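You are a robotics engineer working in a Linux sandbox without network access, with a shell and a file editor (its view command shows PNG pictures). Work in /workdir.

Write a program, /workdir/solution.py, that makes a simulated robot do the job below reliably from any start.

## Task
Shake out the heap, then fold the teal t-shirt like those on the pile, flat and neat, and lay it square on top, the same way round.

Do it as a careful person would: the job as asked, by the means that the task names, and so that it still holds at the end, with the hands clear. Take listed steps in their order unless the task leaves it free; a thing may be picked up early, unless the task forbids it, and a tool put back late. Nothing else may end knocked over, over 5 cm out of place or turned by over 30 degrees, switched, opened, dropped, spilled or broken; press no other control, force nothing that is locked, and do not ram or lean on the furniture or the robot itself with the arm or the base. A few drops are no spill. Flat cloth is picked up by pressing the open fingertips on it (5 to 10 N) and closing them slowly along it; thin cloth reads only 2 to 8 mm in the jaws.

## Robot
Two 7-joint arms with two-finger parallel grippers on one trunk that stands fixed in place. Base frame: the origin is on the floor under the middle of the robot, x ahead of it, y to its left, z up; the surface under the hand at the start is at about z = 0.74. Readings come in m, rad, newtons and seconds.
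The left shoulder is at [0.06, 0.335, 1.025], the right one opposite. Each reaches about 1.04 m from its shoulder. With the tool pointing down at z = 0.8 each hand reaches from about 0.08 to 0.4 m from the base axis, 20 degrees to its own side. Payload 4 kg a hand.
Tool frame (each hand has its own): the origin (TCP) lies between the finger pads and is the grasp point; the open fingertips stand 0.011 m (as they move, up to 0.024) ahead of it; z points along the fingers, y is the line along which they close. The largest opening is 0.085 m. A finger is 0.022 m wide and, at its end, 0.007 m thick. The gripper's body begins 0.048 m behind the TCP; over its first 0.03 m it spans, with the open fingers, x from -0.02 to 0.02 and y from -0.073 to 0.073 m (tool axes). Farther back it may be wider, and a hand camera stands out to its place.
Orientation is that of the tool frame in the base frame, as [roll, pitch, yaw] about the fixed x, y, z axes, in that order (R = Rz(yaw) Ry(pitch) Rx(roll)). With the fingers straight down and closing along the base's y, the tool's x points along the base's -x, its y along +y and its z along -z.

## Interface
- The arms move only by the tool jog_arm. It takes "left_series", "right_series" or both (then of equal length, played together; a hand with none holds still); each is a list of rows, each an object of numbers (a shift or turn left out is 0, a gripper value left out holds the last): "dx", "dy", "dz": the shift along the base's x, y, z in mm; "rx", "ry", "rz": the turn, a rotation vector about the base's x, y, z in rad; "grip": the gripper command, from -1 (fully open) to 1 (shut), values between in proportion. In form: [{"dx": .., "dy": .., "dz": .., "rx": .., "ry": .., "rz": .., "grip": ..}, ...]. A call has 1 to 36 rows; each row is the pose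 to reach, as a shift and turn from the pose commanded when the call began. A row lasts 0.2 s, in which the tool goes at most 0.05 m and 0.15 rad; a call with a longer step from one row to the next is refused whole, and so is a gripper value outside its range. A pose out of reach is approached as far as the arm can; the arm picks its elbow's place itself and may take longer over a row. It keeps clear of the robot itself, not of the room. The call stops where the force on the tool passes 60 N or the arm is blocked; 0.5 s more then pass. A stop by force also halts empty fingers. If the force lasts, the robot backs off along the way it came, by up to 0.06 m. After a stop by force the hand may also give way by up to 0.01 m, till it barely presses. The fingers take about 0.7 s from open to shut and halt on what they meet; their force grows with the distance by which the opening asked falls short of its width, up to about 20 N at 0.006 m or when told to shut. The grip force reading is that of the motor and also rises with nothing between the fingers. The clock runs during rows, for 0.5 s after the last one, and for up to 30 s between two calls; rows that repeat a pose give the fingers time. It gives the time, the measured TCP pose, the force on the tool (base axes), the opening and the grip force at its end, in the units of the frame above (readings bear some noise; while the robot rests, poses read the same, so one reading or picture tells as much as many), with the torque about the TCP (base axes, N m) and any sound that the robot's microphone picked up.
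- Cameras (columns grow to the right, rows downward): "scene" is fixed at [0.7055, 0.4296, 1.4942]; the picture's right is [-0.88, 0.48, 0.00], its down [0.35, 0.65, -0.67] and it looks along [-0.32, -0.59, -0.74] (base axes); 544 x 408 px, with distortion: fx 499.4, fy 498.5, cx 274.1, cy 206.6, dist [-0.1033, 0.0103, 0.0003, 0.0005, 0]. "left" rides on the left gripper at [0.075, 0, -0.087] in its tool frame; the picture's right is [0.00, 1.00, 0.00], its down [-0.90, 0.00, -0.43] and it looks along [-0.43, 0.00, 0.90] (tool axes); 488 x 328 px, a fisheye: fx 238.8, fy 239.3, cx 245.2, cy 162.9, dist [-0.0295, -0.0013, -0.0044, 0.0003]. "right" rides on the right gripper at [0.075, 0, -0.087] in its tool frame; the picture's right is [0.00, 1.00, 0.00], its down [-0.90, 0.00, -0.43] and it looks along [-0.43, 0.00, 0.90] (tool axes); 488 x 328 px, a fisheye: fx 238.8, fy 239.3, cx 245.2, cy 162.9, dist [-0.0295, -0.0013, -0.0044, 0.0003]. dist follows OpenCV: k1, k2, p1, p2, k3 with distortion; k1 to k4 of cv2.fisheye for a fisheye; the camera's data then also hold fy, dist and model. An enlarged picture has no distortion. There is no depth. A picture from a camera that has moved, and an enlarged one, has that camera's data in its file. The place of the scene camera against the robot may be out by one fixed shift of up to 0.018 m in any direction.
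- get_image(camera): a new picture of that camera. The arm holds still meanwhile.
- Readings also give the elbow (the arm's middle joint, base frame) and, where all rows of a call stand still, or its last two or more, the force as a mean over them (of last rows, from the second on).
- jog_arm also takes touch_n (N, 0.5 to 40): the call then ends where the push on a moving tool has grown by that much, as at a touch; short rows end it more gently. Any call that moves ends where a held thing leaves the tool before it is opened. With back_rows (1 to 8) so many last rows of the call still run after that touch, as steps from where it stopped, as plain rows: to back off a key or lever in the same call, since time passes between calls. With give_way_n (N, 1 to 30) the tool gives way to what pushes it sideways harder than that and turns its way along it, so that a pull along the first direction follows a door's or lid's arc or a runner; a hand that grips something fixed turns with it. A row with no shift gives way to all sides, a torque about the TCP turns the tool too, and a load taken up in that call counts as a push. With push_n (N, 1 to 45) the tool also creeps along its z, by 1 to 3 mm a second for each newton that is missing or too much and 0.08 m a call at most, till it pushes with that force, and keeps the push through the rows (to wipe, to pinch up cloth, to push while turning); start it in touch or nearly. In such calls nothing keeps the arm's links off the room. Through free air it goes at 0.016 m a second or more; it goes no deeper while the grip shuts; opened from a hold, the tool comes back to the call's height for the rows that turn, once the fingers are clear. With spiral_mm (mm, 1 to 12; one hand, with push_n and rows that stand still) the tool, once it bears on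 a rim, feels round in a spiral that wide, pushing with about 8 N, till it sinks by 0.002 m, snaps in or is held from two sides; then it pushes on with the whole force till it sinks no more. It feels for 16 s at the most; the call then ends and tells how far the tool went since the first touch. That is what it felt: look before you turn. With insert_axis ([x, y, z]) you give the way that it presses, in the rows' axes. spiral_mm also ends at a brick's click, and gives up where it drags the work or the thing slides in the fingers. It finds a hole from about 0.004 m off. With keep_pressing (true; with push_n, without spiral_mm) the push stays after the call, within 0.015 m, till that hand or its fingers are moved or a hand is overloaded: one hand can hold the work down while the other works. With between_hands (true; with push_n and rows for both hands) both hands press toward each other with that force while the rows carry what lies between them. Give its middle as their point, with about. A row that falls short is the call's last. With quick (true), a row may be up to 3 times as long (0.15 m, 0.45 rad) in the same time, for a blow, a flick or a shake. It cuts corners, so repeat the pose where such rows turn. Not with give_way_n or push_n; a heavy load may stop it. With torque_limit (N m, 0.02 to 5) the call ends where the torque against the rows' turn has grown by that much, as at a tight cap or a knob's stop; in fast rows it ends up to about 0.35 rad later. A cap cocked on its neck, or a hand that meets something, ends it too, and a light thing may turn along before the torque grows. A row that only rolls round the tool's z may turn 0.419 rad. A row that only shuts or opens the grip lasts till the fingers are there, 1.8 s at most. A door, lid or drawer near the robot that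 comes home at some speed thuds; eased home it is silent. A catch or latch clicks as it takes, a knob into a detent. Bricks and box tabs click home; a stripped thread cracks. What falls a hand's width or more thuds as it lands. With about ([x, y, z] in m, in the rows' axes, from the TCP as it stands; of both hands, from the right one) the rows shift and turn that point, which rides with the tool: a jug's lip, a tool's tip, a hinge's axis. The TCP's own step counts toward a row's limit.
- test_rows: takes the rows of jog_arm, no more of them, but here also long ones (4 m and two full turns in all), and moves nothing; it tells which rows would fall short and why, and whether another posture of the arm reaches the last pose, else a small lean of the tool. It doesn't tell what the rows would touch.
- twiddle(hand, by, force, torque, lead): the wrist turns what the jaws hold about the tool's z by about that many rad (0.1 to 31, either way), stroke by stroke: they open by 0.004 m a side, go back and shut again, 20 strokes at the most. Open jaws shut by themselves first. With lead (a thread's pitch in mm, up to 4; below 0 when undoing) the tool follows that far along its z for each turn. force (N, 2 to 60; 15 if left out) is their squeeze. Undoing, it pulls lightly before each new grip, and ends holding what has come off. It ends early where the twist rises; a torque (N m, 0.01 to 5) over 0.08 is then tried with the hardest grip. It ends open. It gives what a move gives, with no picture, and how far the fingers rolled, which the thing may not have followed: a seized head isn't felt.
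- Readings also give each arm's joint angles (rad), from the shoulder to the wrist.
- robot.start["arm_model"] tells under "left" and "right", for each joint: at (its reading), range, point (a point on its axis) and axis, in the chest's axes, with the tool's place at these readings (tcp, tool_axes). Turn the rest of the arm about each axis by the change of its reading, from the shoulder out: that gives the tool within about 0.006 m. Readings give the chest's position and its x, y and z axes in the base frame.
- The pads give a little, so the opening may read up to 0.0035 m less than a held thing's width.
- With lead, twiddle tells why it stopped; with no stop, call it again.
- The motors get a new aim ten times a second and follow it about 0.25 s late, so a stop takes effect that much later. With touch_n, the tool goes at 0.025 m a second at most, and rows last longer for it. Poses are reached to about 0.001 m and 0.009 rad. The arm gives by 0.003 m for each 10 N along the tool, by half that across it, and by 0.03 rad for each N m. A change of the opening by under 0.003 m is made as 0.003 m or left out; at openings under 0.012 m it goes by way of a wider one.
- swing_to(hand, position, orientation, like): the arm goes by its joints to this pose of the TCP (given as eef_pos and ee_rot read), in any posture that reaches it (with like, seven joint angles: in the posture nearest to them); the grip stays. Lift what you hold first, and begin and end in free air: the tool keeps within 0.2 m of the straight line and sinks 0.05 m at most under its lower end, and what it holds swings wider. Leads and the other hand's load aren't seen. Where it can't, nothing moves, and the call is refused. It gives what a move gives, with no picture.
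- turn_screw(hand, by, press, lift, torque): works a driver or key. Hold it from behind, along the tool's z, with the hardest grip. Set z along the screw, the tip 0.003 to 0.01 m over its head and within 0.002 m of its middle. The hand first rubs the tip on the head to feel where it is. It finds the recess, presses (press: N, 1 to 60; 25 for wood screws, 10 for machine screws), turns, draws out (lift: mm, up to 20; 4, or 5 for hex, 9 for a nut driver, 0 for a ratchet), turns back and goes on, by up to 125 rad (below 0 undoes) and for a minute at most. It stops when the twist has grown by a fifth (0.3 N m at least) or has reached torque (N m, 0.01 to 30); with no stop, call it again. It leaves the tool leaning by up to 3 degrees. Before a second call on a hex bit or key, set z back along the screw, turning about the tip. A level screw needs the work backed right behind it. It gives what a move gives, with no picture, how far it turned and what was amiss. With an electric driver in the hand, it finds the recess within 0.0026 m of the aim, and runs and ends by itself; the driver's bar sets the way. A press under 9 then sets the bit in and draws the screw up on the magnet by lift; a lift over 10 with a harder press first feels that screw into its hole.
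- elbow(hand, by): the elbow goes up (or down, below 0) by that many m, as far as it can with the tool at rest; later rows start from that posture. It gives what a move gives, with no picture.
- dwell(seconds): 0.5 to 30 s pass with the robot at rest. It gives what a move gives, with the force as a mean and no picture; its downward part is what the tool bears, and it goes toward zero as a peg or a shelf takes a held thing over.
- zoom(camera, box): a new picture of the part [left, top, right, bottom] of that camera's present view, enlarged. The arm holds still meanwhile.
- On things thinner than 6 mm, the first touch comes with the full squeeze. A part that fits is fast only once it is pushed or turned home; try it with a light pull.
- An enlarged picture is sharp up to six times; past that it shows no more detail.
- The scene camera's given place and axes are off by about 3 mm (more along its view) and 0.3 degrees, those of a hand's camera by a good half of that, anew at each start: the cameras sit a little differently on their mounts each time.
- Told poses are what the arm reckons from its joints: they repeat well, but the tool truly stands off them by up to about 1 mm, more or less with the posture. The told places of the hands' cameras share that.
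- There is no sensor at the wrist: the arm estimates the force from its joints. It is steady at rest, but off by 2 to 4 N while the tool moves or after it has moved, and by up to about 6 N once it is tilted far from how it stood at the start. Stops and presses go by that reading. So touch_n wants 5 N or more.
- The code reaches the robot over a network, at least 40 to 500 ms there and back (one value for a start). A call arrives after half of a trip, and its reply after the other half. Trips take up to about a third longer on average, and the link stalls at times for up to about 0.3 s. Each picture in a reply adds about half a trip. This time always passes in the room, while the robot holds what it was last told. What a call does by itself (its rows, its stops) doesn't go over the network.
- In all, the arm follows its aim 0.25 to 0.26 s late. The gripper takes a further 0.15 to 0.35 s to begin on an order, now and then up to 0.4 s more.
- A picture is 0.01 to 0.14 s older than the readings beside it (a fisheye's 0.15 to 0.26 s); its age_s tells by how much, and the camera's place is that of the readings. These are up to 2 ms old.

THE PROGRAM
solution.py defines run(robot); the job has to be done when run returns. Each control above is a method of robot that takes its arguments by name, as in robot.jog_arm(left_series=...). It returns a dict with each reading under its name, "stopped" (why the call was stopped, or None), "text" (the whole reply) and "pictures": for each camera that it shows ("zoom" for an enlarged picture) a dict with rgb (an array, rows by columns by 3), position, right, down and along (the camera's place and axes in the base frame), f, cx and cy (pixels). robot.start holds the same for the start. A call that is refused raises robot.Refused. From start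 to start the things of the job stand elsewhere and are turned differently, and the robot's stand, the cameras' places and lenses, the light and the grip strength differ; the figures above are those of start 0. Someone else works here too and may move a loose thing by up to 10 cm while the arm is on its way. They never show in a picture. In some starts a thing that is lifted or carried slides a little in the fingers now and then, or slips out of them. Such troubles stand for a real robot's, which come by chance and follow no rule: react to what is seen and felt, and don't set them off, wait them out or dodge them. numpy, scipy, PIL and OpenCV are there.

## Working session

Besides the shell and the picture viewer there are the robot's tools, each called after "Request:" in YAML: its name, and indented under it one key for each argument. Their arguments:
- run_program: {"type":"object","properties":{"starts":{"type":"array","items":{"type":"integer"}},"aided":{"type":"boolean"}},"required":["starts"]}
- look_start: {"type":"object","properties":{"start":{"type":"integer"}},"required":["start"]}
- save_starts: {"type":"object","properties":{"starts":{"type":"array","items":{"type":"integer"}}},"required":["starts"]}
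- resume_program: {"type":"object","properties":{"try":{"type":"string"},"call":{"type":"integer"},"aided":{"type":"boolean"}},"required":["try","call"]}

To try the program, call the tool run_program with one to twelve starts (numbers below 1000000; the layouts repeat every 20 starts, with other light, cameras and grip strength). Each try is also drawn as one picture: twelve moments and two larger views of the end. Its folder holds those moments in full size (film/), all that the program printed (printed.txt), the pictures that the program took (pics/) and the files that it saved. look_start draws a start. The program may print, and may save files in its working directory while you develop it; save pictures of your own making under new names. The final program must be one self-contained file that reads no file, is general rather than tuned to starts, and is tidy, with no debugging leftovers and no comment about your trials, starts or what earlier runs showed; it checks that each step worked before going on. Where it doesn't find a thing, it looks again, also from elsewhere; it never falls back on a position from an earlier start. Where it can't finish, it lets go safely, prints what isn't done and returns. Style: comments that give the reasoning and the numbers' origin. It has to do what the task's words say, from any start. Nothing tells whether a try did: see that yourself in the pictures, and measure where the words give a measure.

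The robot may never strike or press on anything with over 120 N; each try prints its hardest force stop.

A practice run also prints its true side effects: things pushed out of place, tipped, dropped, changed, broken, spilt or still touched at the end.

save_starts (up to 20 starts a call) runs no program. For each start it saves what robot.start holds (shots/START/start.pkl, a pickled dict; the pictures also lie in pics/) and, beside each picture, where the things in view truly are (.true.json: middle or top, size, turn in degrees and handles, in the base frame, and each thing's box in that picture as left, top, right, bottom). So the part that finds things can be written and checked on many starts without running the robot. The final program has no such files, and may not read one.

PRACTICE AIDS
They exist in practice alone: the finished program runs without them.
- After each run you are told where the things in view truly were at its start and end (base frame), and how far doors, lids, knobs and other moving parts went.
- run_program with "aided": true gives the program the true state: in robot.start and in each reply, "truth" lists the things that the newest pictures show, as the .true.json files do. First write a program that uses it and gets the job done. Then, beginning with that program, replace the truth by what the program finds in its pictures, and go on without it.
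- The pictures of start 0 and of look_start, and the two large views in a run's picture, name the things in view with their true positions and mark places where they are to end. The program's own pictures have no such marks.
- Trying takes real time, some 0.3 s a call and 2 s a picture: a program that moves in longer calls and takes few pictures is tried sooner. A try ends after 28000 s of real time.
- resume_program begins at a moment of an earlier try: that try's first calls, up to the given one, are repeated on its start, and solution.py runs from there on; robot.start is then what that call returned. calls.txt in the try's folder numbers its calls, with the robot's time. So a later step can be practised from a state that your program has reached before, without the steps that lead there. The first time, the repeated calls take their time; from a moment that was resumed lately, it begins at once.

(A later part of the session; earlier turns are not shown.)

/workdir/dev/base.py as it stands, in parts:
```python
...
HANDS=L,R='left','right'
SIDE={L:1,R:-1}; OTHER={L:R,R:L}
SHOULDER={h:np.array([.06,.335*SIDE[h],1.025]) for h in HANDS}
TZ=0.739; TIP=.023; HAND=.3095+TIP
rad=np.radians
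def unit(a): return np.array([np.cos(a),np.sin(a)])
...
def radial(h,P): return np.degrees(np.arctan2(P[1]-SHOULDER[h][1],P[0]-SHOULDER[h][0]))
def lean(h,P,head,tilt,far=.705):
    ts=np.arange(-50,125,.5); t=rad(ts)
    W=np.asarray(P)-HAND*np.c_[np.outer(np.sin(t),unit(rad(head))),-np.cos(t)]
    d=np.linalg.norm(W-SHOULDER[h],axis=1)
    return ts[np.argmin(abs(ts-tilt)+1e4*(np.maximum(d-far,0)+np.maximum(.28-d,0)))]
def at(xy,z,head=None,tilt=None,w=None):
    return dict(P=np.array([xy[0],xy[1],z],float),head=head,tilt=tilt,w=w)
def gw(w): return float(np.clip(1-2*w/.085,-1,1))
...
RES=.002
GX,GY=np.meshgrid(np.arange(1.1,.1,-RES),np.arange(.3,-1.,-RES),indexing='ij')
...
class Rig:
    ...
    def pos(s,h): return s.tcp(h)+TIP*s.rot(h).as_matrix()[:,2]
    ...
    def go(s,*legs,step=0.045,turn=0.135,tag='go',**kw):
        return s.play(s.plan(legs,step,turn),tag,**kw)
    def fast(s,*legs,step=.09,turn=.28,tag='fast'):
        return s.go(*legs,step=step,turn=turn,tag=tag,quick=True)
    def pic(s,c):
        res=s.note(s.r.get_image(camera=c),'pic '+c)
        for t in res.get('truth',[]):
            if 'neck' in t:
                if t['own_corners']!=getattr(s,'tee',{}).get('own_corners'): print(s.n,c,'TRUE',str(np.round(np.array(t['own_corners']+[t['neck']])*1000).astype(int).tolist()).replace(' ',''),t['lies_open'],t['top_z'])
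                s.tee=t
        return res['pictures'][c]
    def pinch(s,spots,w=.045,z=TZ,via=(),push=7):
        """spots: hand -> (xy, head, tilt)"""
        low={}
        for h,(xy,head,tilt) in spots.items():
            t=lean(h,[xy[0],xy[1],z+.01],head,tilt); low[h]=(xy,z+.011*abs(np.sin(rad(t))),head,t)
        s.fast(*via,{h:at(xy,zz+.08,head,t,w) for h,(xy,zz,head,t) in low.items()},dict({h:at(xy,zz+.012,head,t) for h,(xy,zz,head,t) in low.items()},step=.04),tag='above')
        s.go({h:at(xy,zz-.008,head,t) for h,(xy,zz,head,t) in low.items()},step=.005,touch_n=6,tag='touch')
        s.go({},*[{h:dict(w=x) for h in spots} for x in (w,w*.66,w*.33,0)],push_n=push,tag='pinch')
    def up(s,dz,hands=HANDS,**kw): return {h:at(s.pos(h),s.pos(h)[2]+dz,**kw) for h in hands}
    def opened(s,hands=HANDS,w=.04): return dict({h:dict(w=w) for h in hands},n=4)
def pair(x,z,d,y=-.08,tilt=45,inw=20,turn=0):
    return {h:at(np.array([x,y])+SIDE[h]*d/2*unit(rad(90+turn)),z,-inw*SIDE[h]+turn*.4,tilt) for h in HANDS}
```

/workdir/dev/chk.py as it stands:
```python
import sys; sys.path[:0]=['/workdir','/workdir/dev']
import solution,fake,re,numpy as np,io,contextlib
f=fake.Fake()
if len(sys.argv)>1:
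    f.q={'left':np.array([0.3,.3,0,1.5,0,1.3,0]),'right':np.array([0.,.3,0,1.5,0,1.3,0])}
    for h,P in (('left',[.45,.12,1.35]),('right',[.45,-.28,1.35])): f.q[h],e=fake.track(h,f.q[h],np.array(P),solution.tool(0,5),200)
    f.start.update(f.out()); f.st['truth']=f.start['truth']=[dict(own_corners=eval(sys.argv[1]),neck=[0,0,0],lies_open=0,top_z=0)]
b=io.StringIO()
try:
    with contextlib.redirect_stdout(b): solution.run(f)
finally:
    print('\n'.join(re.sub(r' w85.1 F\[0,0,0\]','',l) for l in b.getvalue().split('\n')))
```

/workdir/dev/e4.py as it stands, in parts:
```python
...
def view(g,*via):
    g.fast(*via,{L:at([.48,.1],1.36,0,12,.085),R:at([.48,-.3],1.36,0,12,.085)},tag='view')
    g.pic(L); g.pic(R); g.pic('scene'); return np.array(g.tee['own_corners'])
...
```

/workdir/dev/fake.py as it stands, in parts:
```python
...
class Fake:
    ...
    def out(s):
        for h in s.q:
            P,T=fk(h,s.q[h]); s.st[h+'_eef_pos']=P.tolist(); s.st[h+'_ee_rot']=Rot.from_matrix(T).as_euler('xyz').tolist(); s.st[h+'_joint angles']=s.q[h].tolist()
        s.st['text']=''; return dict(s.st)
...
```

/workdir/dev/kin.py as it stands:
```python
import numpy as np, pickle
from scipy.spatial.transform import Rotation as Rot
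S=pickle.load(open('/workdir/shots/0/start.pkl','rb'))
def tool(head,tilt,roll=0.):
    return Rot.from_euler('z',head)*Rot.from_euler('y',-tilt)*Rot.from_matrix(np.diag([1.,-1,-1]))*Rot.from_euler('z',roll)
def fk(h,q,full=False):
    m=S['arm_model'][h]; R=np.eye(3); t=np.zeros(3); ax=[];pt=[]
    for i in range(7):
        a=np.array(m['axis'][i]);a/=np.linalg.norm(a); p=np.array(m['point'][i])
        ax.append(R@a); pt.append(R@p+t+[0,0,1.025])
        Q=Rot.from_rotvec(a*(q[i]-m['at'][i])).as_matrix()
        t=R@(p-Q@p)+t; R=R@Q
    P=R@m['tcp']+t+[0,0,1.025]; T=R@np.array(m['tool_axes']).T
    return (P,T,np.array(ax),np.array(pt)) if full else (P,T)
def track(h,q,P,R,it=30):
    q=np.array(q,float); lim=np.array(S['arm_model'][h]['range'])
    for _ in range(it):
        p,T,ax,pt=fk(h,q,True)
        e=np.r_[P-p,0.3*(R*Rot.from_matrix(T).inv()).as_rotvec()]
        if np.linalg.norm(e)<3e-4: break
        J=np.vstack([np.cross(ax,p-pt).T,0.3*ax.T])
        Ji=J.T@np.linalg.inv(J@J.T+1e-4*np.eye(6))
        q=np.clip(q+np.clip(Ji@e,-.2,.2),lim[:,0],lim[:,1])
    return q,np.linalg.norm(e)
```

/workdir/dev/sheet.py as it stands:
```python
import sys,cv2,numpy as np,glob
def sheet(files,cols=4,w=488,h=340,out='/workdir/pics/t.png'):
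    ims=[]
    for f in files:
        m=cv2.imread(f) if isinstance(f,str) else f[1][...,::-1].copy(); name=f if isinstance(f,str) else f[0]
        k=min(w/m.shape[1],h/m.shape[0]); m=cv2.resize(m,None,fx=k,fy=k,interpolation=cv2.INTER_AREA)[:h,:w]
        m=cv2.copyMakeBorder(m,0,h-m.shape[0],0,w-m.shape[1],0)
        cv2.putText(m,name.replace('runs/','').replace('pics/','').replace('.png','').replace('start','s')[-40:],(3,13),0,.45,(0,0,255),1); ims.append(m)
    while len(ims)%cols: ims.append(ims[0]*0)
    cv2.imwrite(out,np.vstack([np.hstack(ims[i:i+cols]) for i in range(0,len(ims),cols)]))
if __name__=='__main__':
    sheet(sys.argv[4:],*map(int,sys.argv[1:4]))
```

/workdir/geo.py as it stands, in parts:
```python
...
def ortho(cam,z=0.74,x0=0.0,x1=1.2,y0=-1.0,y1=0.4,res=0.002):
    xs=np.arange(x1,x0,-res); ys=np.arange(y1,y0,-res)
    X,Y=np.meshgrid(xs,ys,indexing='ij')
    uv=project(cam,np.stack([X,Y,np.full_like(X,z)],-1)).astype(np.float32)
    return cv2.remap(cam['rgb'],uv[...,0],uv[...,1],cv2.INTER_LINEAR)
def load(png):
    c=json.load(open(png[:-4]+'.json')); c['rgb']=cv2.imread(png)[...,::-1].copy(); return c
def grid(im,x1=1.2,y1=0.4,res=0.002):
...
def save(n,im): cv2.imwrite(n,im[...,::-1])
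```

```bash
cd /workdir; python3 - <<'E'
s=open('dev/chk.py').read()
a=s.index("    f.q={"); b=s.index("    f.start.update")
s=s[:a]+'''    with contextlib.redirect_stdout(io.StringIO()):
        g=solution.Rig(f); g.fast({'left':solution.at([.45,.12],1.33,0,5),'right':solution.at([.45,-.28],1.33,0,5)})
'''+s[b:]
open('dev/chk.py','w').write(s)
E
cd /tmp/w; python3 /workdir/dev/chk.py "[[.34,.02,.74],[.78,.02,.74],[.4,-.4,.74],[.4,.2,.74]]"
```

```text
1 above(9) t=5/0  l[745,115,752,-15,3] r[765,-288,751,5,1]
2 touch(4) t=7/0  l[745,115,732,-15,3] r[765,-288,731,5,1]
3 pinch(5) t=8/0  l[745,115,732,-15,3] r[765,-288,731,5,1]
4 fast(14) t=12/0  l[420,115,1440,-20,50] r[420,-275,1440,20,50]
5 stretch(12) t=15/0  l[420,175,1440,-20,50] r[420,-335,1440,20,50]
span 0.5100134065324008
8 swap(20) t=19/0  l[809,0,765,-56,26] r[311,0,765,-16,20]
   SHORT right 8 [ 0.471 -0.3    1.381] 0.011 [-2.5  -0.3  -1.79  0.56 -0.62  2.04  0.23]
9 view(9) t=22/0  l[480,100,1360,0,32] r[487,-302,1363,0,24]
13 above(10) t=24/0  l[365,-5,751,-45,0] r[755,-5,753,20,12]
14 touch(4) t=26/0  l[365,-5,731,-45,0] r[755,-5,733,20,12]
15 pinch(5) t=27/0  l[365,-5,731,-45,0] r[755,-5,733,20,12]
16 fast(14) t=31/0  l[450,150,1460,-20,50] r[450,-230,1460,20,50]
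17 stretch(12) t=34/0  l[450,210,1460,-20,50] r[450,-290,1460,20,50]
span 0.49998792980031753
   SHORT left 1 [0.433 0.191 1.484] 0.237 [ 1.51  0.06  1.52  1.01 -0.32  1.53  0.16]
   SHORT left 2 [0.373 0.191 1.455] 0.289 [ 1.51  0.06  1.52  1.31 -0.32  1.53  0.16]
   SHORT left 3 [0.433 0.191 1.484] 0.237 [ 1.51  0.06  1.52  1.01 -0.32  1.53  0.16]
19 shake(8) t=36/0  l[350,185,1440,-20,50] r[350,-305,1440,20,50]
20 lay(25) t=42/0  l[880,185,765,-10,30] r[880,-305,765,10,30]
21 view(10) t=44/0  l[480,100,1360,0,32] r[480,-300,1360,0,23]
```

```bash
cd /workdir; python3 - <<'E'
s=open('dev/base.py').read()
a=s.index("def lean"); b=s.index("def at(")
s=s[:a]+'''def lean(h,P,head,tilt,far=.705):
    ts=np.arange(-50,125,.5); t=rad(ts)
    Z=np.c_[np.outer(np.sin(t),unit(rad(head))),-np.cos(t)]
    W=np.asarray(P)-HAND*Z-SHOULDER[h]; d=np.linalg.norm(W,axis=1)
    bend=np.arccos((W*Z).sum(1)/d)-np.arccos(np.clip((d*d+.314**2-.421**2)/(2*d*.314),-1,1))
    return ts[np.argmin(abs(ts-tilt)+1e4*(np.maximum(d-far,0)+np.maximum(.28-d,0)+.2*np.maximum(bend-1.88,0)))]
'''+s[b:]
open('dev/base.py','w').write(s)
s=open('dev/e4.py').read()
s=s.replace("{L:at([.48,.1],1.36,0,12,.085),R:at([.48,-.3],1.36,0,12,.085)}","{L:at([.36,.14],1.35,0,27,.085),R:at([.36,-.18],1.35,0,27,.085)}")
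open('dev/e4.py','w').write(s)
s=open('dev/kin.py').read()
s=s.replace("q=np.clip(q+np.clip(Ji@e,-.2,.2),lim[:,0],lim[:,1])","""dq=Ji@e
        if _<8:
            ge=np.r_[np.cross(ax[:3],pt[3]-pt[:3])[:,2],0,0,0,0]; dq=dq+(np.eye(7)-Ji@J)@ge*.5
        q=np.clip(q+dq*min(1,.2/(abs(dq).max()+1e-9)),lim[:,0],lim[:,1])""").replace("it=30","it=50")
open('dev/kin.py','w').write(s)
E
cat dev/base.py dev/e4.py > solution.py; cd /tmp/w; python3 /workdir/dev/chk.py "[[.34,.02,.74],[.78,.02,.74],[.4,-.4,.74],[.4,.2,.74]]"
```

```text
1 above(9) t=5/0  l[745,115,752,-15,3] r[765,-288,751,5,1]
2 touch(5) t=7/0  l[745,115,732,-15,3] r[765,-288,731,5,1]
3 pinch(5) t=9/0  l[745,115,732,-15,3] r[765,-288,731,5,1]
4 fast(14) t=12/0  l[420,115,1440,-20,50] r[420,-275,1440,20,50]
5 stretch(12) t=15/0  l[420,175,1440,-20,50] r[420,-335,1440,20,50]
span 0.5100035812252419
8 swap(20) t=20/0  l[809,0,765,-56,26] r[311,0,765,-16,20]
9 view(10) t=22/0  l[360,140,1350,0,28] r[360,-180,1350,0,27]
13 above(10) t=25/0  l[365,-5,751,-45,0] r[755,-5,753,20,12]
14 touch(5) t=26/0  l[365,-5,731,-45,0] r[755,-5,733,20,12]
15 pinch(5) t=28/0  l[365,-5,731,-45,0] r[755,-5,733,20,12]
16 fast(14) t=31/1  l[450,150,1460,-20,50] r[450,-230,1460,20,50]
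17 stretch(12) t=34/1  l[450,210,1460,-20,50] r[450,-290,1460,20,50]
span 0.4999718936207904
19 shake(8) t=37/1  l[350,185,1440,-20,50] r[350,-305,1440,20,50]
20 lay(25) t=42/1  l[880,185,765,-10,30] r[880,-305,765,10,30]
21 view(10) t=45/1  l[360,140,1350,0,28] r[360,-180,1350,0,27]
```

Request:
resume_program:
  try: "005_start0"
  call: 47
  aided: true

```text
start 0: the program ran to its end; ended at 158 s after 24 calls; force stops 0; side effects: none; picture: runs/006_start0/film.png
truly, at the start (base frame, m): teal t-shirt middle [0.494, -0.145, 0.793], its own corners (two of the hem, then the upper outer ends) [[0.574, -0.175, 0.742], [0.546, -0.16, 0.742], [0.591, -0.064, 0.751], [0.571, -0.097, 0.748]], the middle of its top edge [0.465, -0.153, 0.836], 11% lying open
truly, at the end (base frame, m): teal t-shirt middle [0.708, -0.041, 0.754], its own corners (two of the hem, then the upper outer ends) [[0.81, 0.059, 0.745], [0.917, -0.227, 0.764], [0.521, -0.235, 0.764], [0.616, 0.104, 0.741]], the middle of its top edge [0.449, -0.011, 0.742], 48% lying open
1 above(9) t=99/6  l[744,115,751,-15,3] w44.8 F[0,0,0] r[765,-288,753,5,1] w45.1 F[-2,0,0]
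2 touch(5) t=100/18 row 5 (left hand): touch as was aske l[746,114,742,-15,3] w45.1 F[0,0,2] r[765,-288,741,5,1] w45.6 F[-1,0,2]
3 pinch(5) t=108/109  l[746,112,744,-15,3] w7.3 F[0,-2,7] r[766,-287,743,5,1] w3.6 F[-1,0,7]
4 fast(13) t=112/149  l[420,117,1436,-20,50] w6.4 F[1,1,1] r[419,-276,1435,20,50] w3.6 F[-2,0,-1]
5 stretch(13) t=114/166 row 7 (left hand): touch as was aske l[419,137,1436,-20,50] w6.7 F[3,-4,1] r[418,-295,1434,20,50] w3.6 F[-3,2,-1]
span 0.43232788625382784
6 scene TRUE [[440,-299,1446],[420,138,1432],[392,149,895],[388,-323,895],[426,-78,788]] 0.09 1.464
7 left TRUE [[440,-299,1446],[420,138,1432],[393,157,895],[397,-320,894],[422,-76,788]] 0.09 1.464
8 swap(20) t=120/225  l[771,1,765,-56,20] w40.0 F[1,0,2] r[350,-3,765,-16,20] w40.3 F[0,-1,0]
9 view(10) t=124/242  l[360,140,1350,0,27] w85.1 F[1,-1,1] r[361,-179,1351,0,27] w85.1 F[-1,-1,0]
10 left TRUE [[402,-22,758],[772,-22,755],[722,-96,741],[278,-290,746],[473,-170,742]] 0.39 0.803
13 above(10) t=128/259  l[428,-47,751,-45,0] w45.1 F[0,-1,1] r[747,-48,753,20,8] w45.6 F[0,-1,2]
14 touch(5) t=130/272 row 4 (right hand): touch as was ask l[428,-47,742,-45,0] w45.6 F[0,-1,3] r[747,-48,749,20,8] w45.6 F[-1,-1,3]
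15 pinch(5) t=138/359  l[429,-48,744,-45,0] w5.9 F[2,2,7] r[747,-46,748,20,8] w3.9 F[-2,0,7]
16 fast(13) t=142/400  l[448,114,1457,-20,50] w5.3 F[1,-3,2] r[448,-195,1455,20,50] w3.9 F[-3,0,0]
17 stretch(13) t=144/419 row 8 (right hand): touch as was ask l[448,135,1456,-21,50] w5.9 F[1,-5,1] r[449,-217,1455,20,50] w4.8 F[-2,3,1]
span 0.3514056441905836
18 scene TRUE [[484,92,1349],[477,-211,1472],[445,-221,1064],[497,97,1105],[412,29,995]] 0.11 1.486
19 shake(8) t=147/448  l[350,113,1440,-19,50] w5.6 F[2,-4,1] r[351,-232,1440,19,50] w4.5 F[-3,3,-1]
20 lay(25) t=154/504  l[880,112,765,-10,30] w40.3 F[1,1,1] r[880,-233,766,10,30] w40.0 F[-2,-1,1]
21 view(10) t=157/519  l[361,139,1350,0,28] w84.8 F[0,-1,0] r[362,-179,1349,0,27] w85.1 F[-1,-1,0]
22 left TRUE [[810,59,745],[917,-227,764],[521,-235,764],[616,104,741],[449,-11,742]] 0.48 0.792
```

```bash
cd /workdir; head -12 runs/006_start0/printed.txt
```

```text
1 above(9) t=99/6  l[744,115,751,-15,3] w44.8 F[0,0,0] r[765,-288,753,5,1] w45.1 F[-2,0,0]
2 touch(5) t=100/18 row 5 (left hand): touch as was aske l[746,114,742,-15,3] w45.1 F[0,0,2] r[765,-288,741,5,1] w45.6 F[-1,0,2]
3 pinch(5) t=108/109  l[746,112,744,-15,3] w7.3 F[0,-2,7] r[766,-287,743,5,1] w3.6 F[-1,0,7]
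4 fast(13) t=112/149  l[420,117,1436,-20,50] w6.4 F[1,1,1] r[419,-276,1435,20,50] w3.6 F[-2,0,-1]
5 stretch(13) t=114/166 row 7 (left hand): touch as was aske l[419,137,1436,-20,50] w6.7 F[3,-4,1] r[418,-295,1434,20,50] w3.6 F[-3,2,-1]
span 0.43232788625382784
6 scene TRUE [[440,-299,1446],[420,138,1432],[392,149,895],[388,-323,895],[426,-78,788]] 0.09 1.464
7 left TRUE [[440,-299,1446],[420,138,1432],[393,157,895],[397,-320,894],[422,-76,788]] 0.09 1.464
8 swap(20) t=120/225  l[771,1,765,-56,20] w40.0 F[1,0,2] r[350,-3,765,-16,20] w40.3 F[0,-1,0]
9 view(10) t=124/242  l[360,140,1350,0,27] w85.1 F[1,-1,1] r[361,-179,1351,0,27] w85.1 F[-1,-1,0]
10 left TRUE [[402,-22,758],[772,-22,755],[722,-96,741],[278,-290,746],[473,-170,742]] 0.39 0.803
13 above(10) t=128/259  l[428,-47,751,-45,0] w45.1 F[0,-1,1] r[747,-48,753,20,8] w45.6 F[0,-1,2]
```

View /workdir/runs/006_start0/film.png

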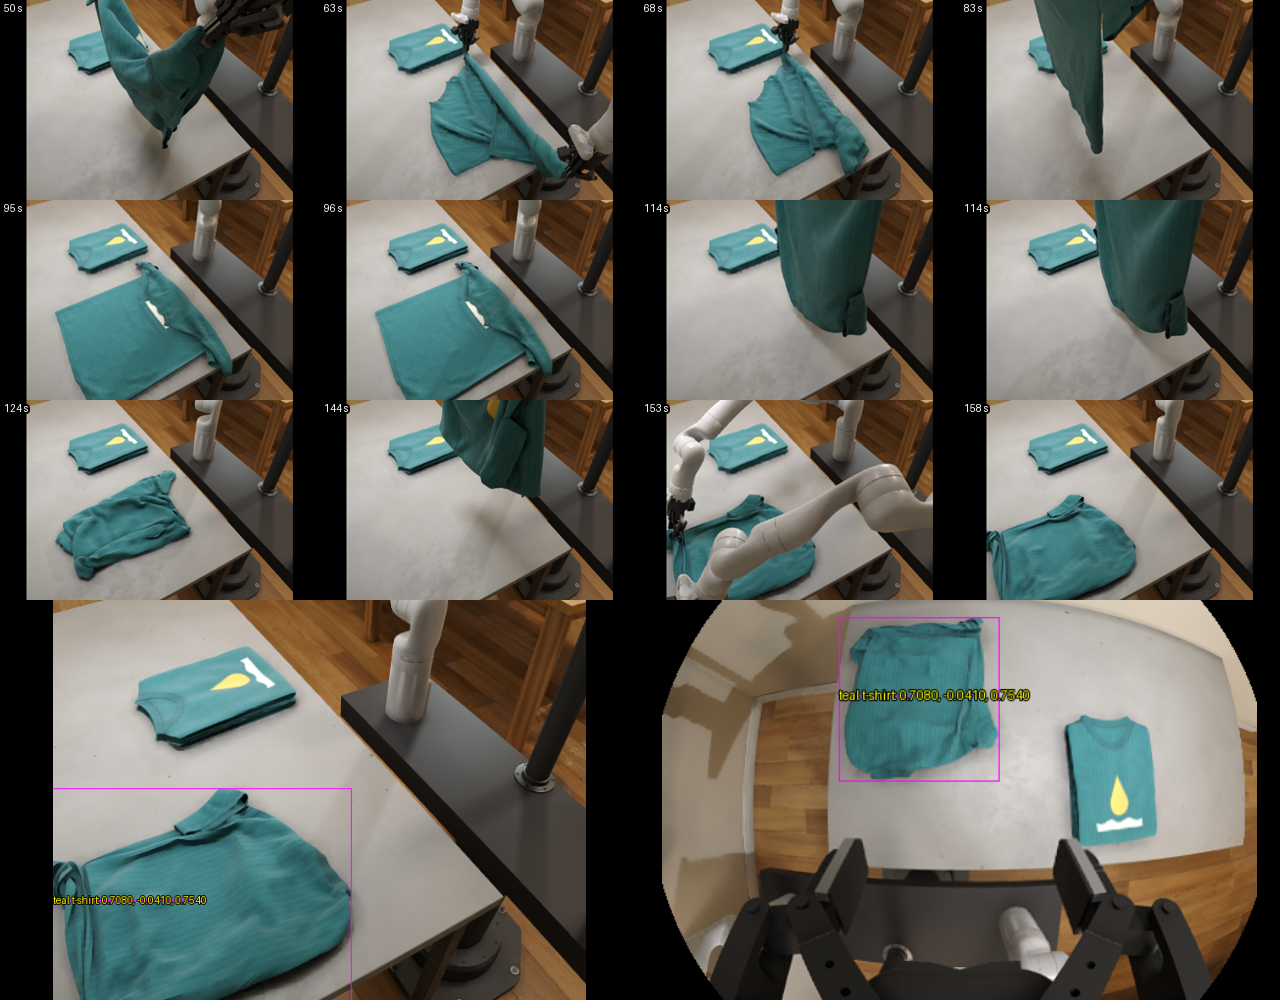

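```bash
cd /workdir; python3 -c "
from geo import *
a=grid(ortho(load('runs/005_start0/pics/042_left.png'),z=.743,y0=-.5,y1=.25,x0=.22,x1=.72,res=.001),.72,.25,.001)
b=grid(ortho(load('runs/005_start0/pics/043_scene.png'),z=.743,y0=-.5,y1=.25,x0=.22,x1=.72,res=.001),.72,.25,.001)
save('pics/t.png',np.clip(np.hstack([a,b])*1.3,0,255).astype(np.uint8))"
```

```text
(no output)
```

View /workdir/pics/t.png

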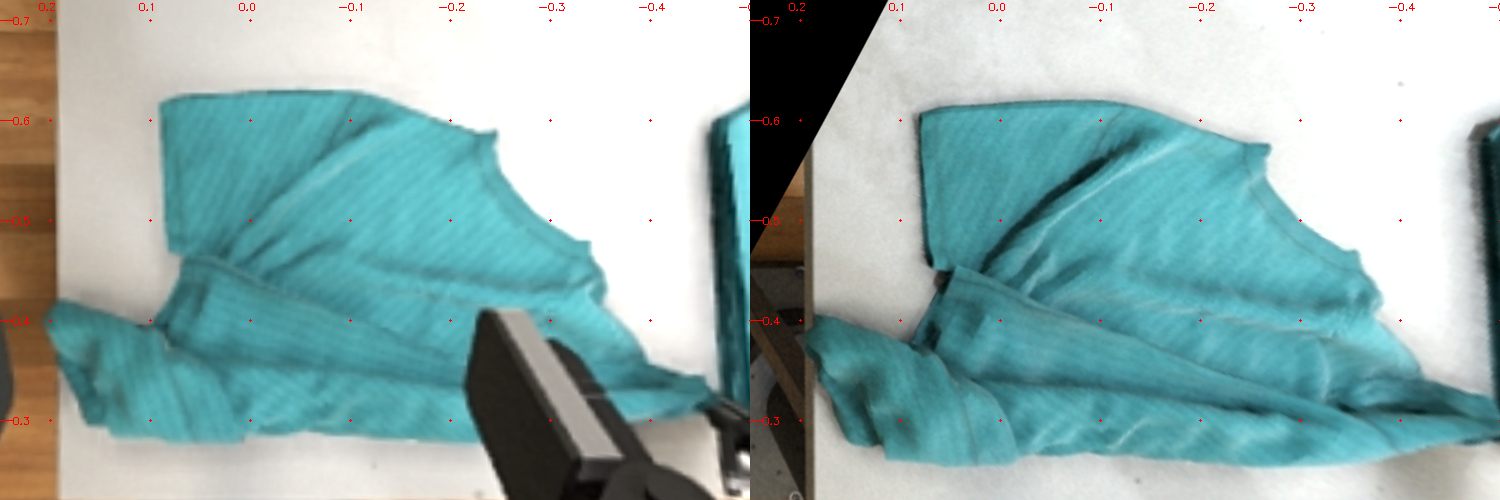

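```bash
cd /workdir; cat > dev/see.py <<'E'
from scipy import ndimage as ndi
def to_px(P):
    P=np.asarray(P); return np.stack([(GY[0,0]-P[...,1])/RES,(GX[0,0]-P[...,0])/RES],-1)
def to_xy(p):
    p=np.asarray(p,float); return np.stack([GX[0,0]-p[...,1]*RES,GY[0,0]-p[...,0]*RES],-1)
def fill(P):
    m=np.zeros(GX.shape,np.uint8); cv2.fillPoly(m,[np.round(to_px(P)*8).astype(np.int32)],1,shift=3); return m>0
def across(d): return np.array([-d[1],d[0]])
def norm(v): return v/np.linalg.norm(v)
def tealness(im):
    f=cv2.GaussianBlur(im.astype(np.float32),(0,0),.8)
    return (np.minimum(f[...,1],f[...,2])-f[...,0])/(f.sum(-1)+15)
def blobs(m,least):
    lab,n=ndi.label(m); size=np.bincount(lab.ravel())[1:]*RES**2
    return [lab==i+1 for i in np.argsort(-size) if size[i]>=least]
def points(m): return np.c_[GX[m],GY[m]]
def find_prints(im):
    """(drop centre, direction to the collar) of each whole print"""
    t=tealness(im)>.07; f=im.astype(np.float32); out=[]
    holes=blobs(ndi.binary_fill_holes(t)&~t,.001)
    yellow=lambda m:np.median((f[m][:,1]-f[m][:,2])/(f[m][:,1]+10))>.22
    for d in [m for m in holes if yellow(m)]:
        for b in [m for m in holes if not yellow(m)]:
            pd,pb=points(d),points(b); v=pd.mean(0)-pb.mean(0)
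            if .04<np.linalg.norm(v)<.1:
                up=np.linalg.eigh(np.cov(pb.T))[1][:,0]; out.append((pd.mean(0),up*np.sign(up@v)))
    return out
class Pile:
    def __init__(s,drop,up):
        s.drop,s.up=drop,up; s.mid=drop+up*.055
    def corners(s,margin=0.):
        return np.array([s.mid+a*(.172+margin)*s.up+b*(.136+margin)*across(s.up) for a,b in((1,1),(1,-1),(-1,-1),(-1,1))])
    def shade(s,cam,z):
        C=s.corners(.022); c=cam['position']; k=(c[2]-z)/(c[2]-TZ-.042)
        return fill(cv2.convexHull(np.r_[C,c[:2]+(C-c[:2])*k].astype(np.float32))[:,0])
def cloth_mask(cams,pile,z=TZ+.004,hull=False):
    score=[];seen=[]
    for c in cams:
        im=ortho(c,z); t=tealness(im); grey=im.astype(np.float32).sum(-1)
        dark=(grey<.3*np.median(grey[grey>0]))&(t<.04)
        dark=ndi.binary_dilation(ndi.binary_opening(dark,iterations=3),iterations=5)
        seen.append(~dark&~pile.shade(c,z))
        level=np.median(t[t>.07]) if (t>.07).any() else .2
        ground=np.median(t[(t<.04)&(t>-.08)&~dark])
        score.append(np.clip((t-ground)/(level-ground),0,1))
    score,seen=np.array(score),np.array(seen)
    v=np.where(seen,score,1).min(0)*seen.any(0) if hull else (score*seen).sum(0)/np.maximum(seen.sum(0),1)
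    b=blobs(ndi.binary_opening(v>.38),.003)
    return ndi.binary_fill_holes(b[0]) if b else None
STEP=.003
def outline(m):
    """counter-clockwise, a point every STEP"""
    c=to_xy(max(cv2.findContours(m.astype(np.uint8),cv2.RETR_EXTERNAL,cv2.CHAIN_APPROX_NONE)[0],key=len)[:,0])
    c=ndi.gaussian_filter1d(c,1.2,axis=0,mode='wrap')
    if np.sum(c[:,0]*np.roll(c[:,1],-1)-c[:,1]*np.roll(c[:,0],-1))<0: c=c[::-1]
    return resample(np.r_[c,c[:1]])
def resample(c):
    s=np.r_[0,np.cumsum(np.linalg.norm(np.diff(c,axis=0),axis=1))]; u=np.arange(0,s[-1],STEP)
    return np.c_[np.interp(u,s,c[:,0]),np.interp(u,s,c[:,1])]
# (toward the collar, sideways) from the line through the collar's points
NECK=np.array([[-.016,0],[-.0145,.022],[-.009,.048],[0,.070],[-.017,.083],[-.045,.205],[-.16,.36]])
def collar_scores(c):
    half=resample(NECK); half=half[:,0]+1j*half[:,1]; z=c[:,0]+1j*c[:,1]; n=len(z)
    def match(a,b):
        k=np.arange(-a,b+1); T=np.where(k<0,np.conj(half[abs(k)]),half[abs(k)]); best=None
        for sc in (.9,.95,1.,1.05):
            W=z[(np.arange(n)[:,None]+np.round(k*sc).astype(int))%n]; Wm=W.mean(1); T0=(T-T.mean())*sc
            r=((W-Wm[:,None])*np.conj(T0)).sum(1); r/=abs(r)
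            e=np.sqrt((abs(W-Wm[:,None]-r[:,None]*T0)**2).mean(1)); o=Wm-r*T.mean()*sc
            if best is None: best=[e,r,o]
            else:
                w=e<best[0]; best=[np.where(w,x,y) for x,y in zip((e,r,o),best)]
        return best
    e,r,o=match(36,36); side=np.minimum(match(8,70)[0],match(70,8)[0])
    return e,side,r,o
E
cat > dev/t1.py <<'E'
exec(open('/workdir/dev/base.py').read()+open('/workdir/dev/see.py').read())
from geo import load,save
import sheet
pr=find_prints(ortho(load('runs/005_start0/pics/060_right.png'),TZ+.04)); print(pr); pile=Pile(*pr[0]); print(pile.mid)
ims=[]
import glob
f6=sorted(glob.glob('runs/006_start0/pics/*_[lr]*.png'))
for fs in (['runs/005_start0/pics/042_left.png'],['runs/005_start0/pics/059_left.png','runs/005_start0/pics/060_right.png'],f6[-4:-2],f6[-2:]):
    cams=[load(f) for f in fs]
    for c in cams: c['position']=np.array(c['position'])
    m=cloth_mask(cams,pile); c=outline(m); e,side,r,o=collar_scores(c); tot=e+side*.5
    im=ortho(cams[0],TZ+.004); cv2.polylines(im,[to_px(c).round().astype(np.int32)],True,(255,0,0))
    loc=[i for i in np.argsort(tot) if tot[i]==ndi.minimum_filter1d(tot,21,mode='wrap')[i]][:3]
    for i in loc:
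        print(c[i].round(3),'%.1f %.1f'%(e[i]*1e3,side[i]*1e3)); cv2.circle(im,tuple(to_px(c[i]).astype(int).tolist()),4,(255,255,0),-1 if i==loc[0] else 1)
    print(); ims.append(('',im))
sheet.sheet(ims,4,450,350)
E
PYTHONPATH=.:dev python3 dev/t1.py
```

```text
Traceback (most recent call last):
  File "/workdir/dev/t1.py", line 1, in <module>
    exec(open('/workdir/dev/base.py').read()+open('/workdir/dev/see.py').read())
    ~~~~^^^^^^^^^^^^^^^^^^^^^^^^^^^^^^^^^^^^^^^^^^^^^^^^^^^^^^^^^^^^^^^^^^^^^^^^
  File "<string>", line 1, in <module>
ModuleNotFoundError: No module named 'cv2'
```

View /workdir/pics/t.png

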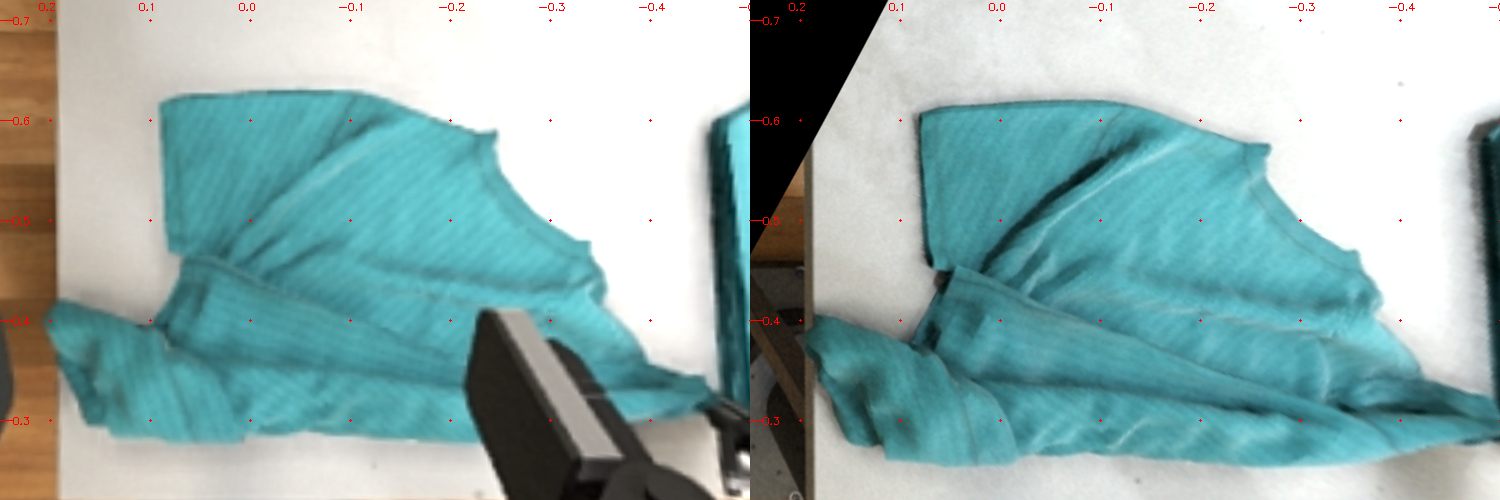

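```bash
cd /workdir; sed -i '1i import sys; sys.path[:0]=["/workdir","/workdir/dev"]' dev/t1.py; python3 dev/t1.py
```

```text
[(array([ 0.39943125, -0.60785313]), array([0.9972237 , 0.07446397]))]
[ 0.45427855 -0.60375761]
[ 0.604 -0.177] 5.0 4.8
[ 0.517 -0.275] 5.3 4.3
[ 0.42  -0.352] 6.3 4.1

[0.782 0.064] 5.1 4.8
[ 0.31  -0.302] 5.2 5.8
[ 0.794 -0.053] 6.1 5.1

[ 0.341 -0.296] 4.4 4.6
[ 0.47  -0.284] 6.1 4.8
[0.449 0.028] 5.6 6.0

[ 0.518 -0.202] 4.3 5.3
[ 0.863 -0.228] 4.8 6.1
[ 0.474 -0.086] 5.2 5.7
```

View /workdir/pics/t.png

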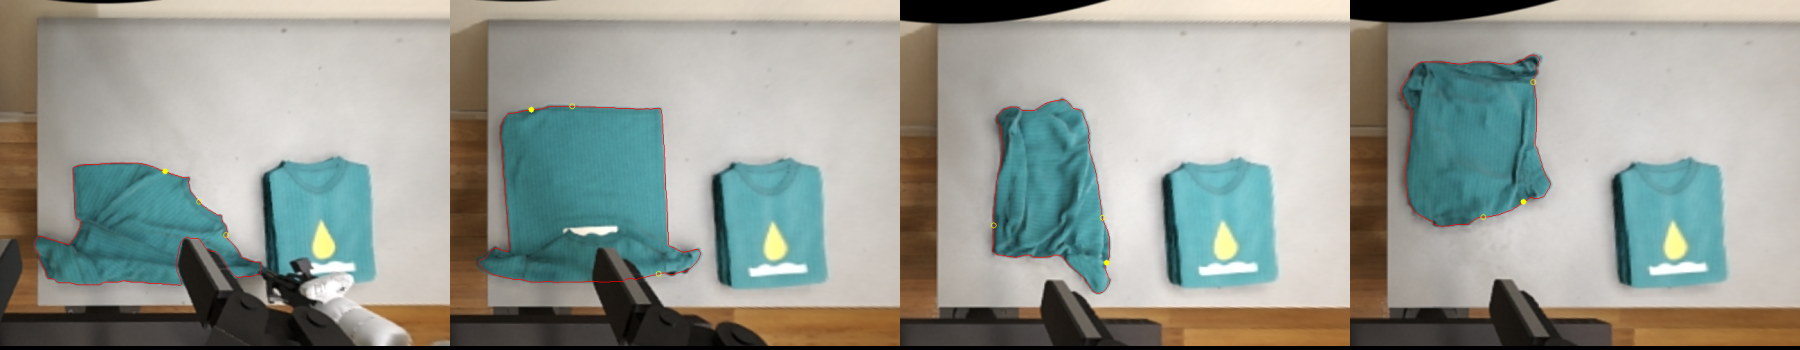

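```bash
cd /workdir; python3 - <<'E'
s=open('dev/base.py').read()
a=s.index("    def pinch(s"); b=s.index("    def up(s")
s=s[:a]+'''    def pinch(s,spots,w=.045,z=TZ,via=(),sink=0.):
        """spots: hand -> (xy, head, tilt)"""
        low={}
        for h,(xy,head,tilt) in spots.items():
            t=lean(h,[xy[0],xy[1],z+.01],head,tilt); low[h]=(xy,z+.011*abs(np.sin(rad(t)))-sink,head,t)
        lv=lambda dz,w=None,**kw:dict({h:at(xy,zz+dz,head,t,w) for h,(xy,zz,head,t) in low.items()},**kw)
        s.fast(*via,lv(.09,w),lv(.02,step=.04),lv(.006),lv(.001),lv(0),*[lv(dz,w*k) for dz,k in((.0005,.75),(.001,.5),(.0015,.25),(.002,0))],lv(.0025,n=2),tag='pinch')
    def unpinch(s,hands=HANDS,w=.045):
        return [{h:dict(w=w*k) for h in hands} for k in(.33,.66,1)]
'''+s[b:]
s=s.replace("if t['own_corners']!=getattr(s,'tee',{}).get('own_corners'): print(","json.dump(t,open('truth%03d.json'%s.n,'w')); np.savez('pic%03d.npz'%s.n,**res['pictures'][c])\n                if t['own_corners']!=getattr(s,'tee',{}).get('own_corners'): print(")
open('dev/base.py','w').write(s)
E
cat > dev/e5.py <<'E'
def span(g): return np.linalg.norm(g.pos(L)-g.pos(R))
def stretch(g,f=6,most=.16):
    d=(g.pos(L)-g.pos(R))/span(g)
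    g.go({h:dict(P=g.pos(h)+d*most*SIDE[h]) for h in HANDS},step=.005,touch_n=f,tag='stretch')
    print('span %.3f'%span(g)); return span(g)
VIEW={L:at([.36,.14],1.35,0,27,.085),R:at([.36,-.18],1.35,0,27,.085)}
PARK={h:at([.4,.42*SIDE[h]-.05],1.2,-20*SIDE[h],30,.085) for h in HANDS}
def deg(d): return np.degrees(np.arctan2(d[1],d[0]))
def heading(h,xy,d):
    r=radial(h,xy); off=(deg(d)-r+90)%180-90
    far=np.linalg.norm(xy-SHOULDER[h][:2]); lim=np.interp(far,[.33,.4,.68,.76,.9],[20,90,90,40,15])
    return r+np.clip(off,-lim,lim)
def corner(m,p,depth=.02):
    P=points(m); d=norm(P[np.linalg.norm(P-p,axis=1)<.045].mean(0)-p); return p+d*depth,d
def spot(h,m,p,depth=.02):
    q,d=corner(m,p,depth); return q,heading(h,q,d),0
class Job:
    def __init__(s,g): s.g=g
    def look(s,*via,hull=False,first=False):
        g=s.g; g.fast(*via,VIEW,tag='view'); s.cams=[g.pic(h) for h in HANDS]
        if first: s.pile=Pile(*min(find_prints(ortho(s.cams[1],TZ+.04)),key=lambda p:p[0][1]))
        else:
            g.r.zoom(camera='right',box=[120,10,370,260])
        m=cloth_mask(s.cams,s.pile,hull=hull); im=ortho(s.cams[1],TZ+.004)
        cv2.polylines(im,[to_px(outline(m)).round().astype(np.int32)],True,(255,0,0)); s.im=im; s.mark([])
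        return m
    def mark(s,ps):
        for p in ps: cv2.circle(s.im,tuple(to_px(p).astype(int).tolist()),5,(255,255,0),2)
        cv2.imwrite('look%03d.png'%s.g.n,s.im[...,::-1])
    def streak(s,h,via,shake):
        g=s.g; o=OTHER[h]; far,near={R:([.76,-.02],[.33,-.24]),L:([.72,-.15],[.3,.08])}[h]; far=np.array(far); hd=radial(h,far)
        g.fast(*via,{h:at(far-[.08,0],1.2,hd,45),o:PARK[o]},{h:at(far,1.53,hd,85)},*[{h:at(far-[dx,0],1.53+dz),'step':.14} for dx,dz in[(.1,-.05),(0,.03),(.1,-.05),(0,.0)][:4*shake]],dict(n=2),
            {h:at(near,.93,radial(h,near),10),'step':.075},{o:VIEW[o]},tag='streak')
        cam=g.pic(o); m=cloth_mask([cam],s.pile); s.im=ortho(cam,TZ+.004)
        c=outline(m); u=norm(far-near); c=c[(c[:,1]<.18)]; k=np.argmax(np.linalg.norm(c-near,axis=1)*((c-near)@u>0)); d=np.linalg.norm(c[k]-near); print('streak %.2f'%d)
        sp=spot(o,m,c[k]); s.mark([sp[0]]); g.pinch({o:sp}); return d
    def open_up(s,m):
        g=s.g; c=outline(m); k=np.argmax(np.linalg.norm(c-points(m).mean(0),axis=1)); h=R
        sp=spot(h,m,c[k],.025); s.mark([sp[0]]); g.pinch({h:sp},via=[{h:at(sp[0],1.0,sp[1],0,.045)}]); via=[g.up(.12,[h])]
        for i in range(3):
            d=s.streak(h,via,i==0)
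            if d>.4 or i==2: return
            via=[g.opened([h],.06),g.up(.15)]; h=OTHER[h]
    def lay(s,exact=None,y=-.08):
        g=s.g; d=min(span(g),exact or .45)
        g.fast(g.up(.1),pair(.62,1.15,d,y,tilt=35),pair(.72,1.44,d,y,tilt=70),tag='lift')
        d=stretch(g)-.012
        legs=[dict(pair(.72+dx,1.44+dz,d,y,tilt=70),step=.14) for dx,dz in [(-.08,.03),(.04,-.03),(-.08,.03),(.04,0)]]
        legs+=[pair(.92,1.42,d,y,tilt=85),dict(n=2),dict(pair(.36,.84,d,y,tilt=10),step=.065)]
        legs+=[dict(pair(.265,TZ+.012,min(d,.46),y,tilt=-15,inw=20),step=.04)]
        g.fast(*legs,*g.unpinch(),tag='lay')
        s.ends=[g.pos(h)[:2] for h in HANDS]
    def truth(s): return np.array(s.g.tee['own_corners']+[s.g.tee['neck']])
    def unfold(s):
        g=s.g; m=s.look(hull=True,first=True); s.open_up(m); s.lay(); shoulders=0
        for i in range(4):
            m=s.look(g.up(.1)); c=outline(m); T=s.truth(); n=len(c)
            if g.tee['lies_open']>.8 and shoulders: return True
            if i==3 or time.time()-g.t0>1500: return False
            k=np.argmin(np.linalg.norm(c-T[4,:2],axis=1))
            if np.linalg.norm(c[k]-T[4,:2])<.03 and T[4,2]<.76 and np.linalg.norm(c[(k+25)%n]-c[k-25])>.11:
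                ps=[c[(k+62)%n],c[k-62]]; shoulders=1; print('SHOULDERS')
            else:
                shoulders=0; a,b=[c[np.argmin(np.linalg.norm(c-e-[-.02,.03*SIDE[h]],axis=1))] for e,h in zip(s.ends,HANDS)]; print('GENERIC')
                cc=c[c[:,0]>max(a[0],b[0])+.17] if (c[:,0]>max(a[0],b[0])+.17).any() else c
                ps=max([(e,cc[np.argmax(np.linalg.norm(cc-e,axis=1))]) for e in(a,b)],key=lambda p:np.linalg.norm(p[0]-p[1]))
            ps=sorted(ps,key=lambda p:-p[1]); sp={h:spot(h,m,p,.018) for h,p in zip(HANDS,ps)}; s.mark([v[0] for v in sp.values()])
            g.pinch(sp); s.lay(.3 if shoulders else None,y=-.06)
    def side_fold(s,side,T0):
        g=s.g; T=s.truth()[:,:2]; o=T0[:2,:2].mean(0); ax=norm(o-T0[4,:2]); out=across(ax)*SIDE[side]; near=OTHER[side]
        hem=max(T[:2],key=lambda p:p@out)-ax*.025-out*.018; cuff=max(T[2:4],key=lambda p:p@out)-out*.022+ax*.008
        if cuff[1]>.17: cuff=cuff+np.array([-.7,-1])*(cuff[1]-.17)
        sp={side:(hem,radial(side,hem)*.7,25),near:(cuff,80*SIDE[side],35)}
        s.mark([hem,cuff]); g.pinch(sp,w=.04,via=[{side:at([.62,hem[1]+.05*SIDE[side]],1.15,None,40),near:at([.42,-.08-.1*SIDE[side]],.95,50*SIDE[side],35)}])
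        r={h:(sp[h][0]-o)@out-.135 for h in HANDS}
        legs=[{h:at(sp[h][0]-out*r[h]*u,TZ+.018+r[h]*v) for h in HANDS} for u,v in[(.05,.15),(.5,.6),(1,.8),(1.5,.55),(1.95,0)]]
        g.go(*legs,*g.unpinch(w=.03),step=.035,tag='fold'); g.pic('scene')
        return s.look(g.up(.08),{side:at([.62,hem[1]+.05*SIDE[side]],1.15,None,40),near:at([.42,-.08-.1*SIDE[side]],.95,50*SIDE[side],35)})
def run(robot):
    j=Job(Rig(robot))
    if j.unfold():
        T=j.truth(); j.side_fold(R,T); j.side_fold(L,T)
E
python3 - <<'E'
s=open('/workdir/dev/fake.py').read()
s+='''    def zoom(s,**k): return s.out()
'''
open('/workdir/dev/fake.py','w').write(s)
E
cat dev/base.py dev/see.py dev/e5.py > solution.py; cd /tmp/w; python3 - <<'E' | sed 's/ w85.1 F\[0,0,0\]//g' | grep -v TRUE
import sys; sys.path[:0]=['/workdir','/workdir/dev']
import solution as S,fake,geo,numpy as np
f=fake.Fake(); pics=dict(f.start['pictures'])
for h,n in(('left','059_left'),('right','060_right')):
    c=geo.load('/workdir/runs/005_start0/pics/%s.png'%n); c['position']=np.array(c['position']); pics[h]=c
f.st['pictures']=pics
f.st['truth']=[dict(own_corners=[[.9,.16,.74],[.9,-.29,.74],[.45,-.37,.74],[.45,.25,.74]],neck=[.28,-.06,.74],lies_open=.9,top_z=0)]
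S.run(f)
E
```

```text
1 view(12) t=3/0  l[360,141,1350,0,27] r[360,-180,1351,0,27]
4 pinch(18) t=7/0  l[360,141,1350,0,27] r[353,-387,742,10,0]
5 streak(34) t=15/0  l[360,140,1350,0,28] r[330,-240,930,19,10]
streak 0.58
7 pinch(19) t=19/1  l[756,122,743,35,8] r[330,-240,930,19,10]
8 lift(11) t=22/1  l[720,145,1440,-20,70] r[720,-305,1440,20,70]
9 stretch(32) t=29/1  l[720,305,1440,-20,70] r[720,-465,1440,20,70]
span 0.770
10 lay(30) t=35/1  l[265,150,751,-20,-15] r[265,-310,751,20,-15]
11 view(9) t=38/1  l[360,140,1350,0,28] r[360,-180,1350,0,27]
SHOULDERS
14 pinch(17) t=42/1  l[313,119,742,-18,0] r[314,-242,742,9,-1]
15 lift(12) t=45/1  l[720,90,1440,-20,70] r[720,-210,1440,20,70]
16 stretch(32) t=52/1  l[720,250,1440,-20,70] r[720,-370,1440,20,70]
span 0.620
17 lay(28) t=58/1  l[265,170,751,-20,-15] r[265,-290,751,20,-15]
18 view(8) t=60/1  l[360,140,1350,0,28] r[360,-180,1350,0,27]
21 pinch(21) t=65/1  l[458,-348,748,-80,35] r[875,-272,746,3,25]
22 fold(17) t=69/1  l[461,-52,757,-80,35] r[876,-131,757,3,25]
24 view(12) t=72/1  l[360,140,1350,0,27] r[360,-180,1350,0,27]
27 pinch(21) t=77/2  l[875,142,746,-9,25] r[417,170,748,80,35]
28 fold(13) t=80/2  l[874,2,757,-9,33] r[416,-17,757,80,35]
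30 view(11) t=83/2  l[360,140,1350,0,28] r[360,-180,1350,0,27]
```

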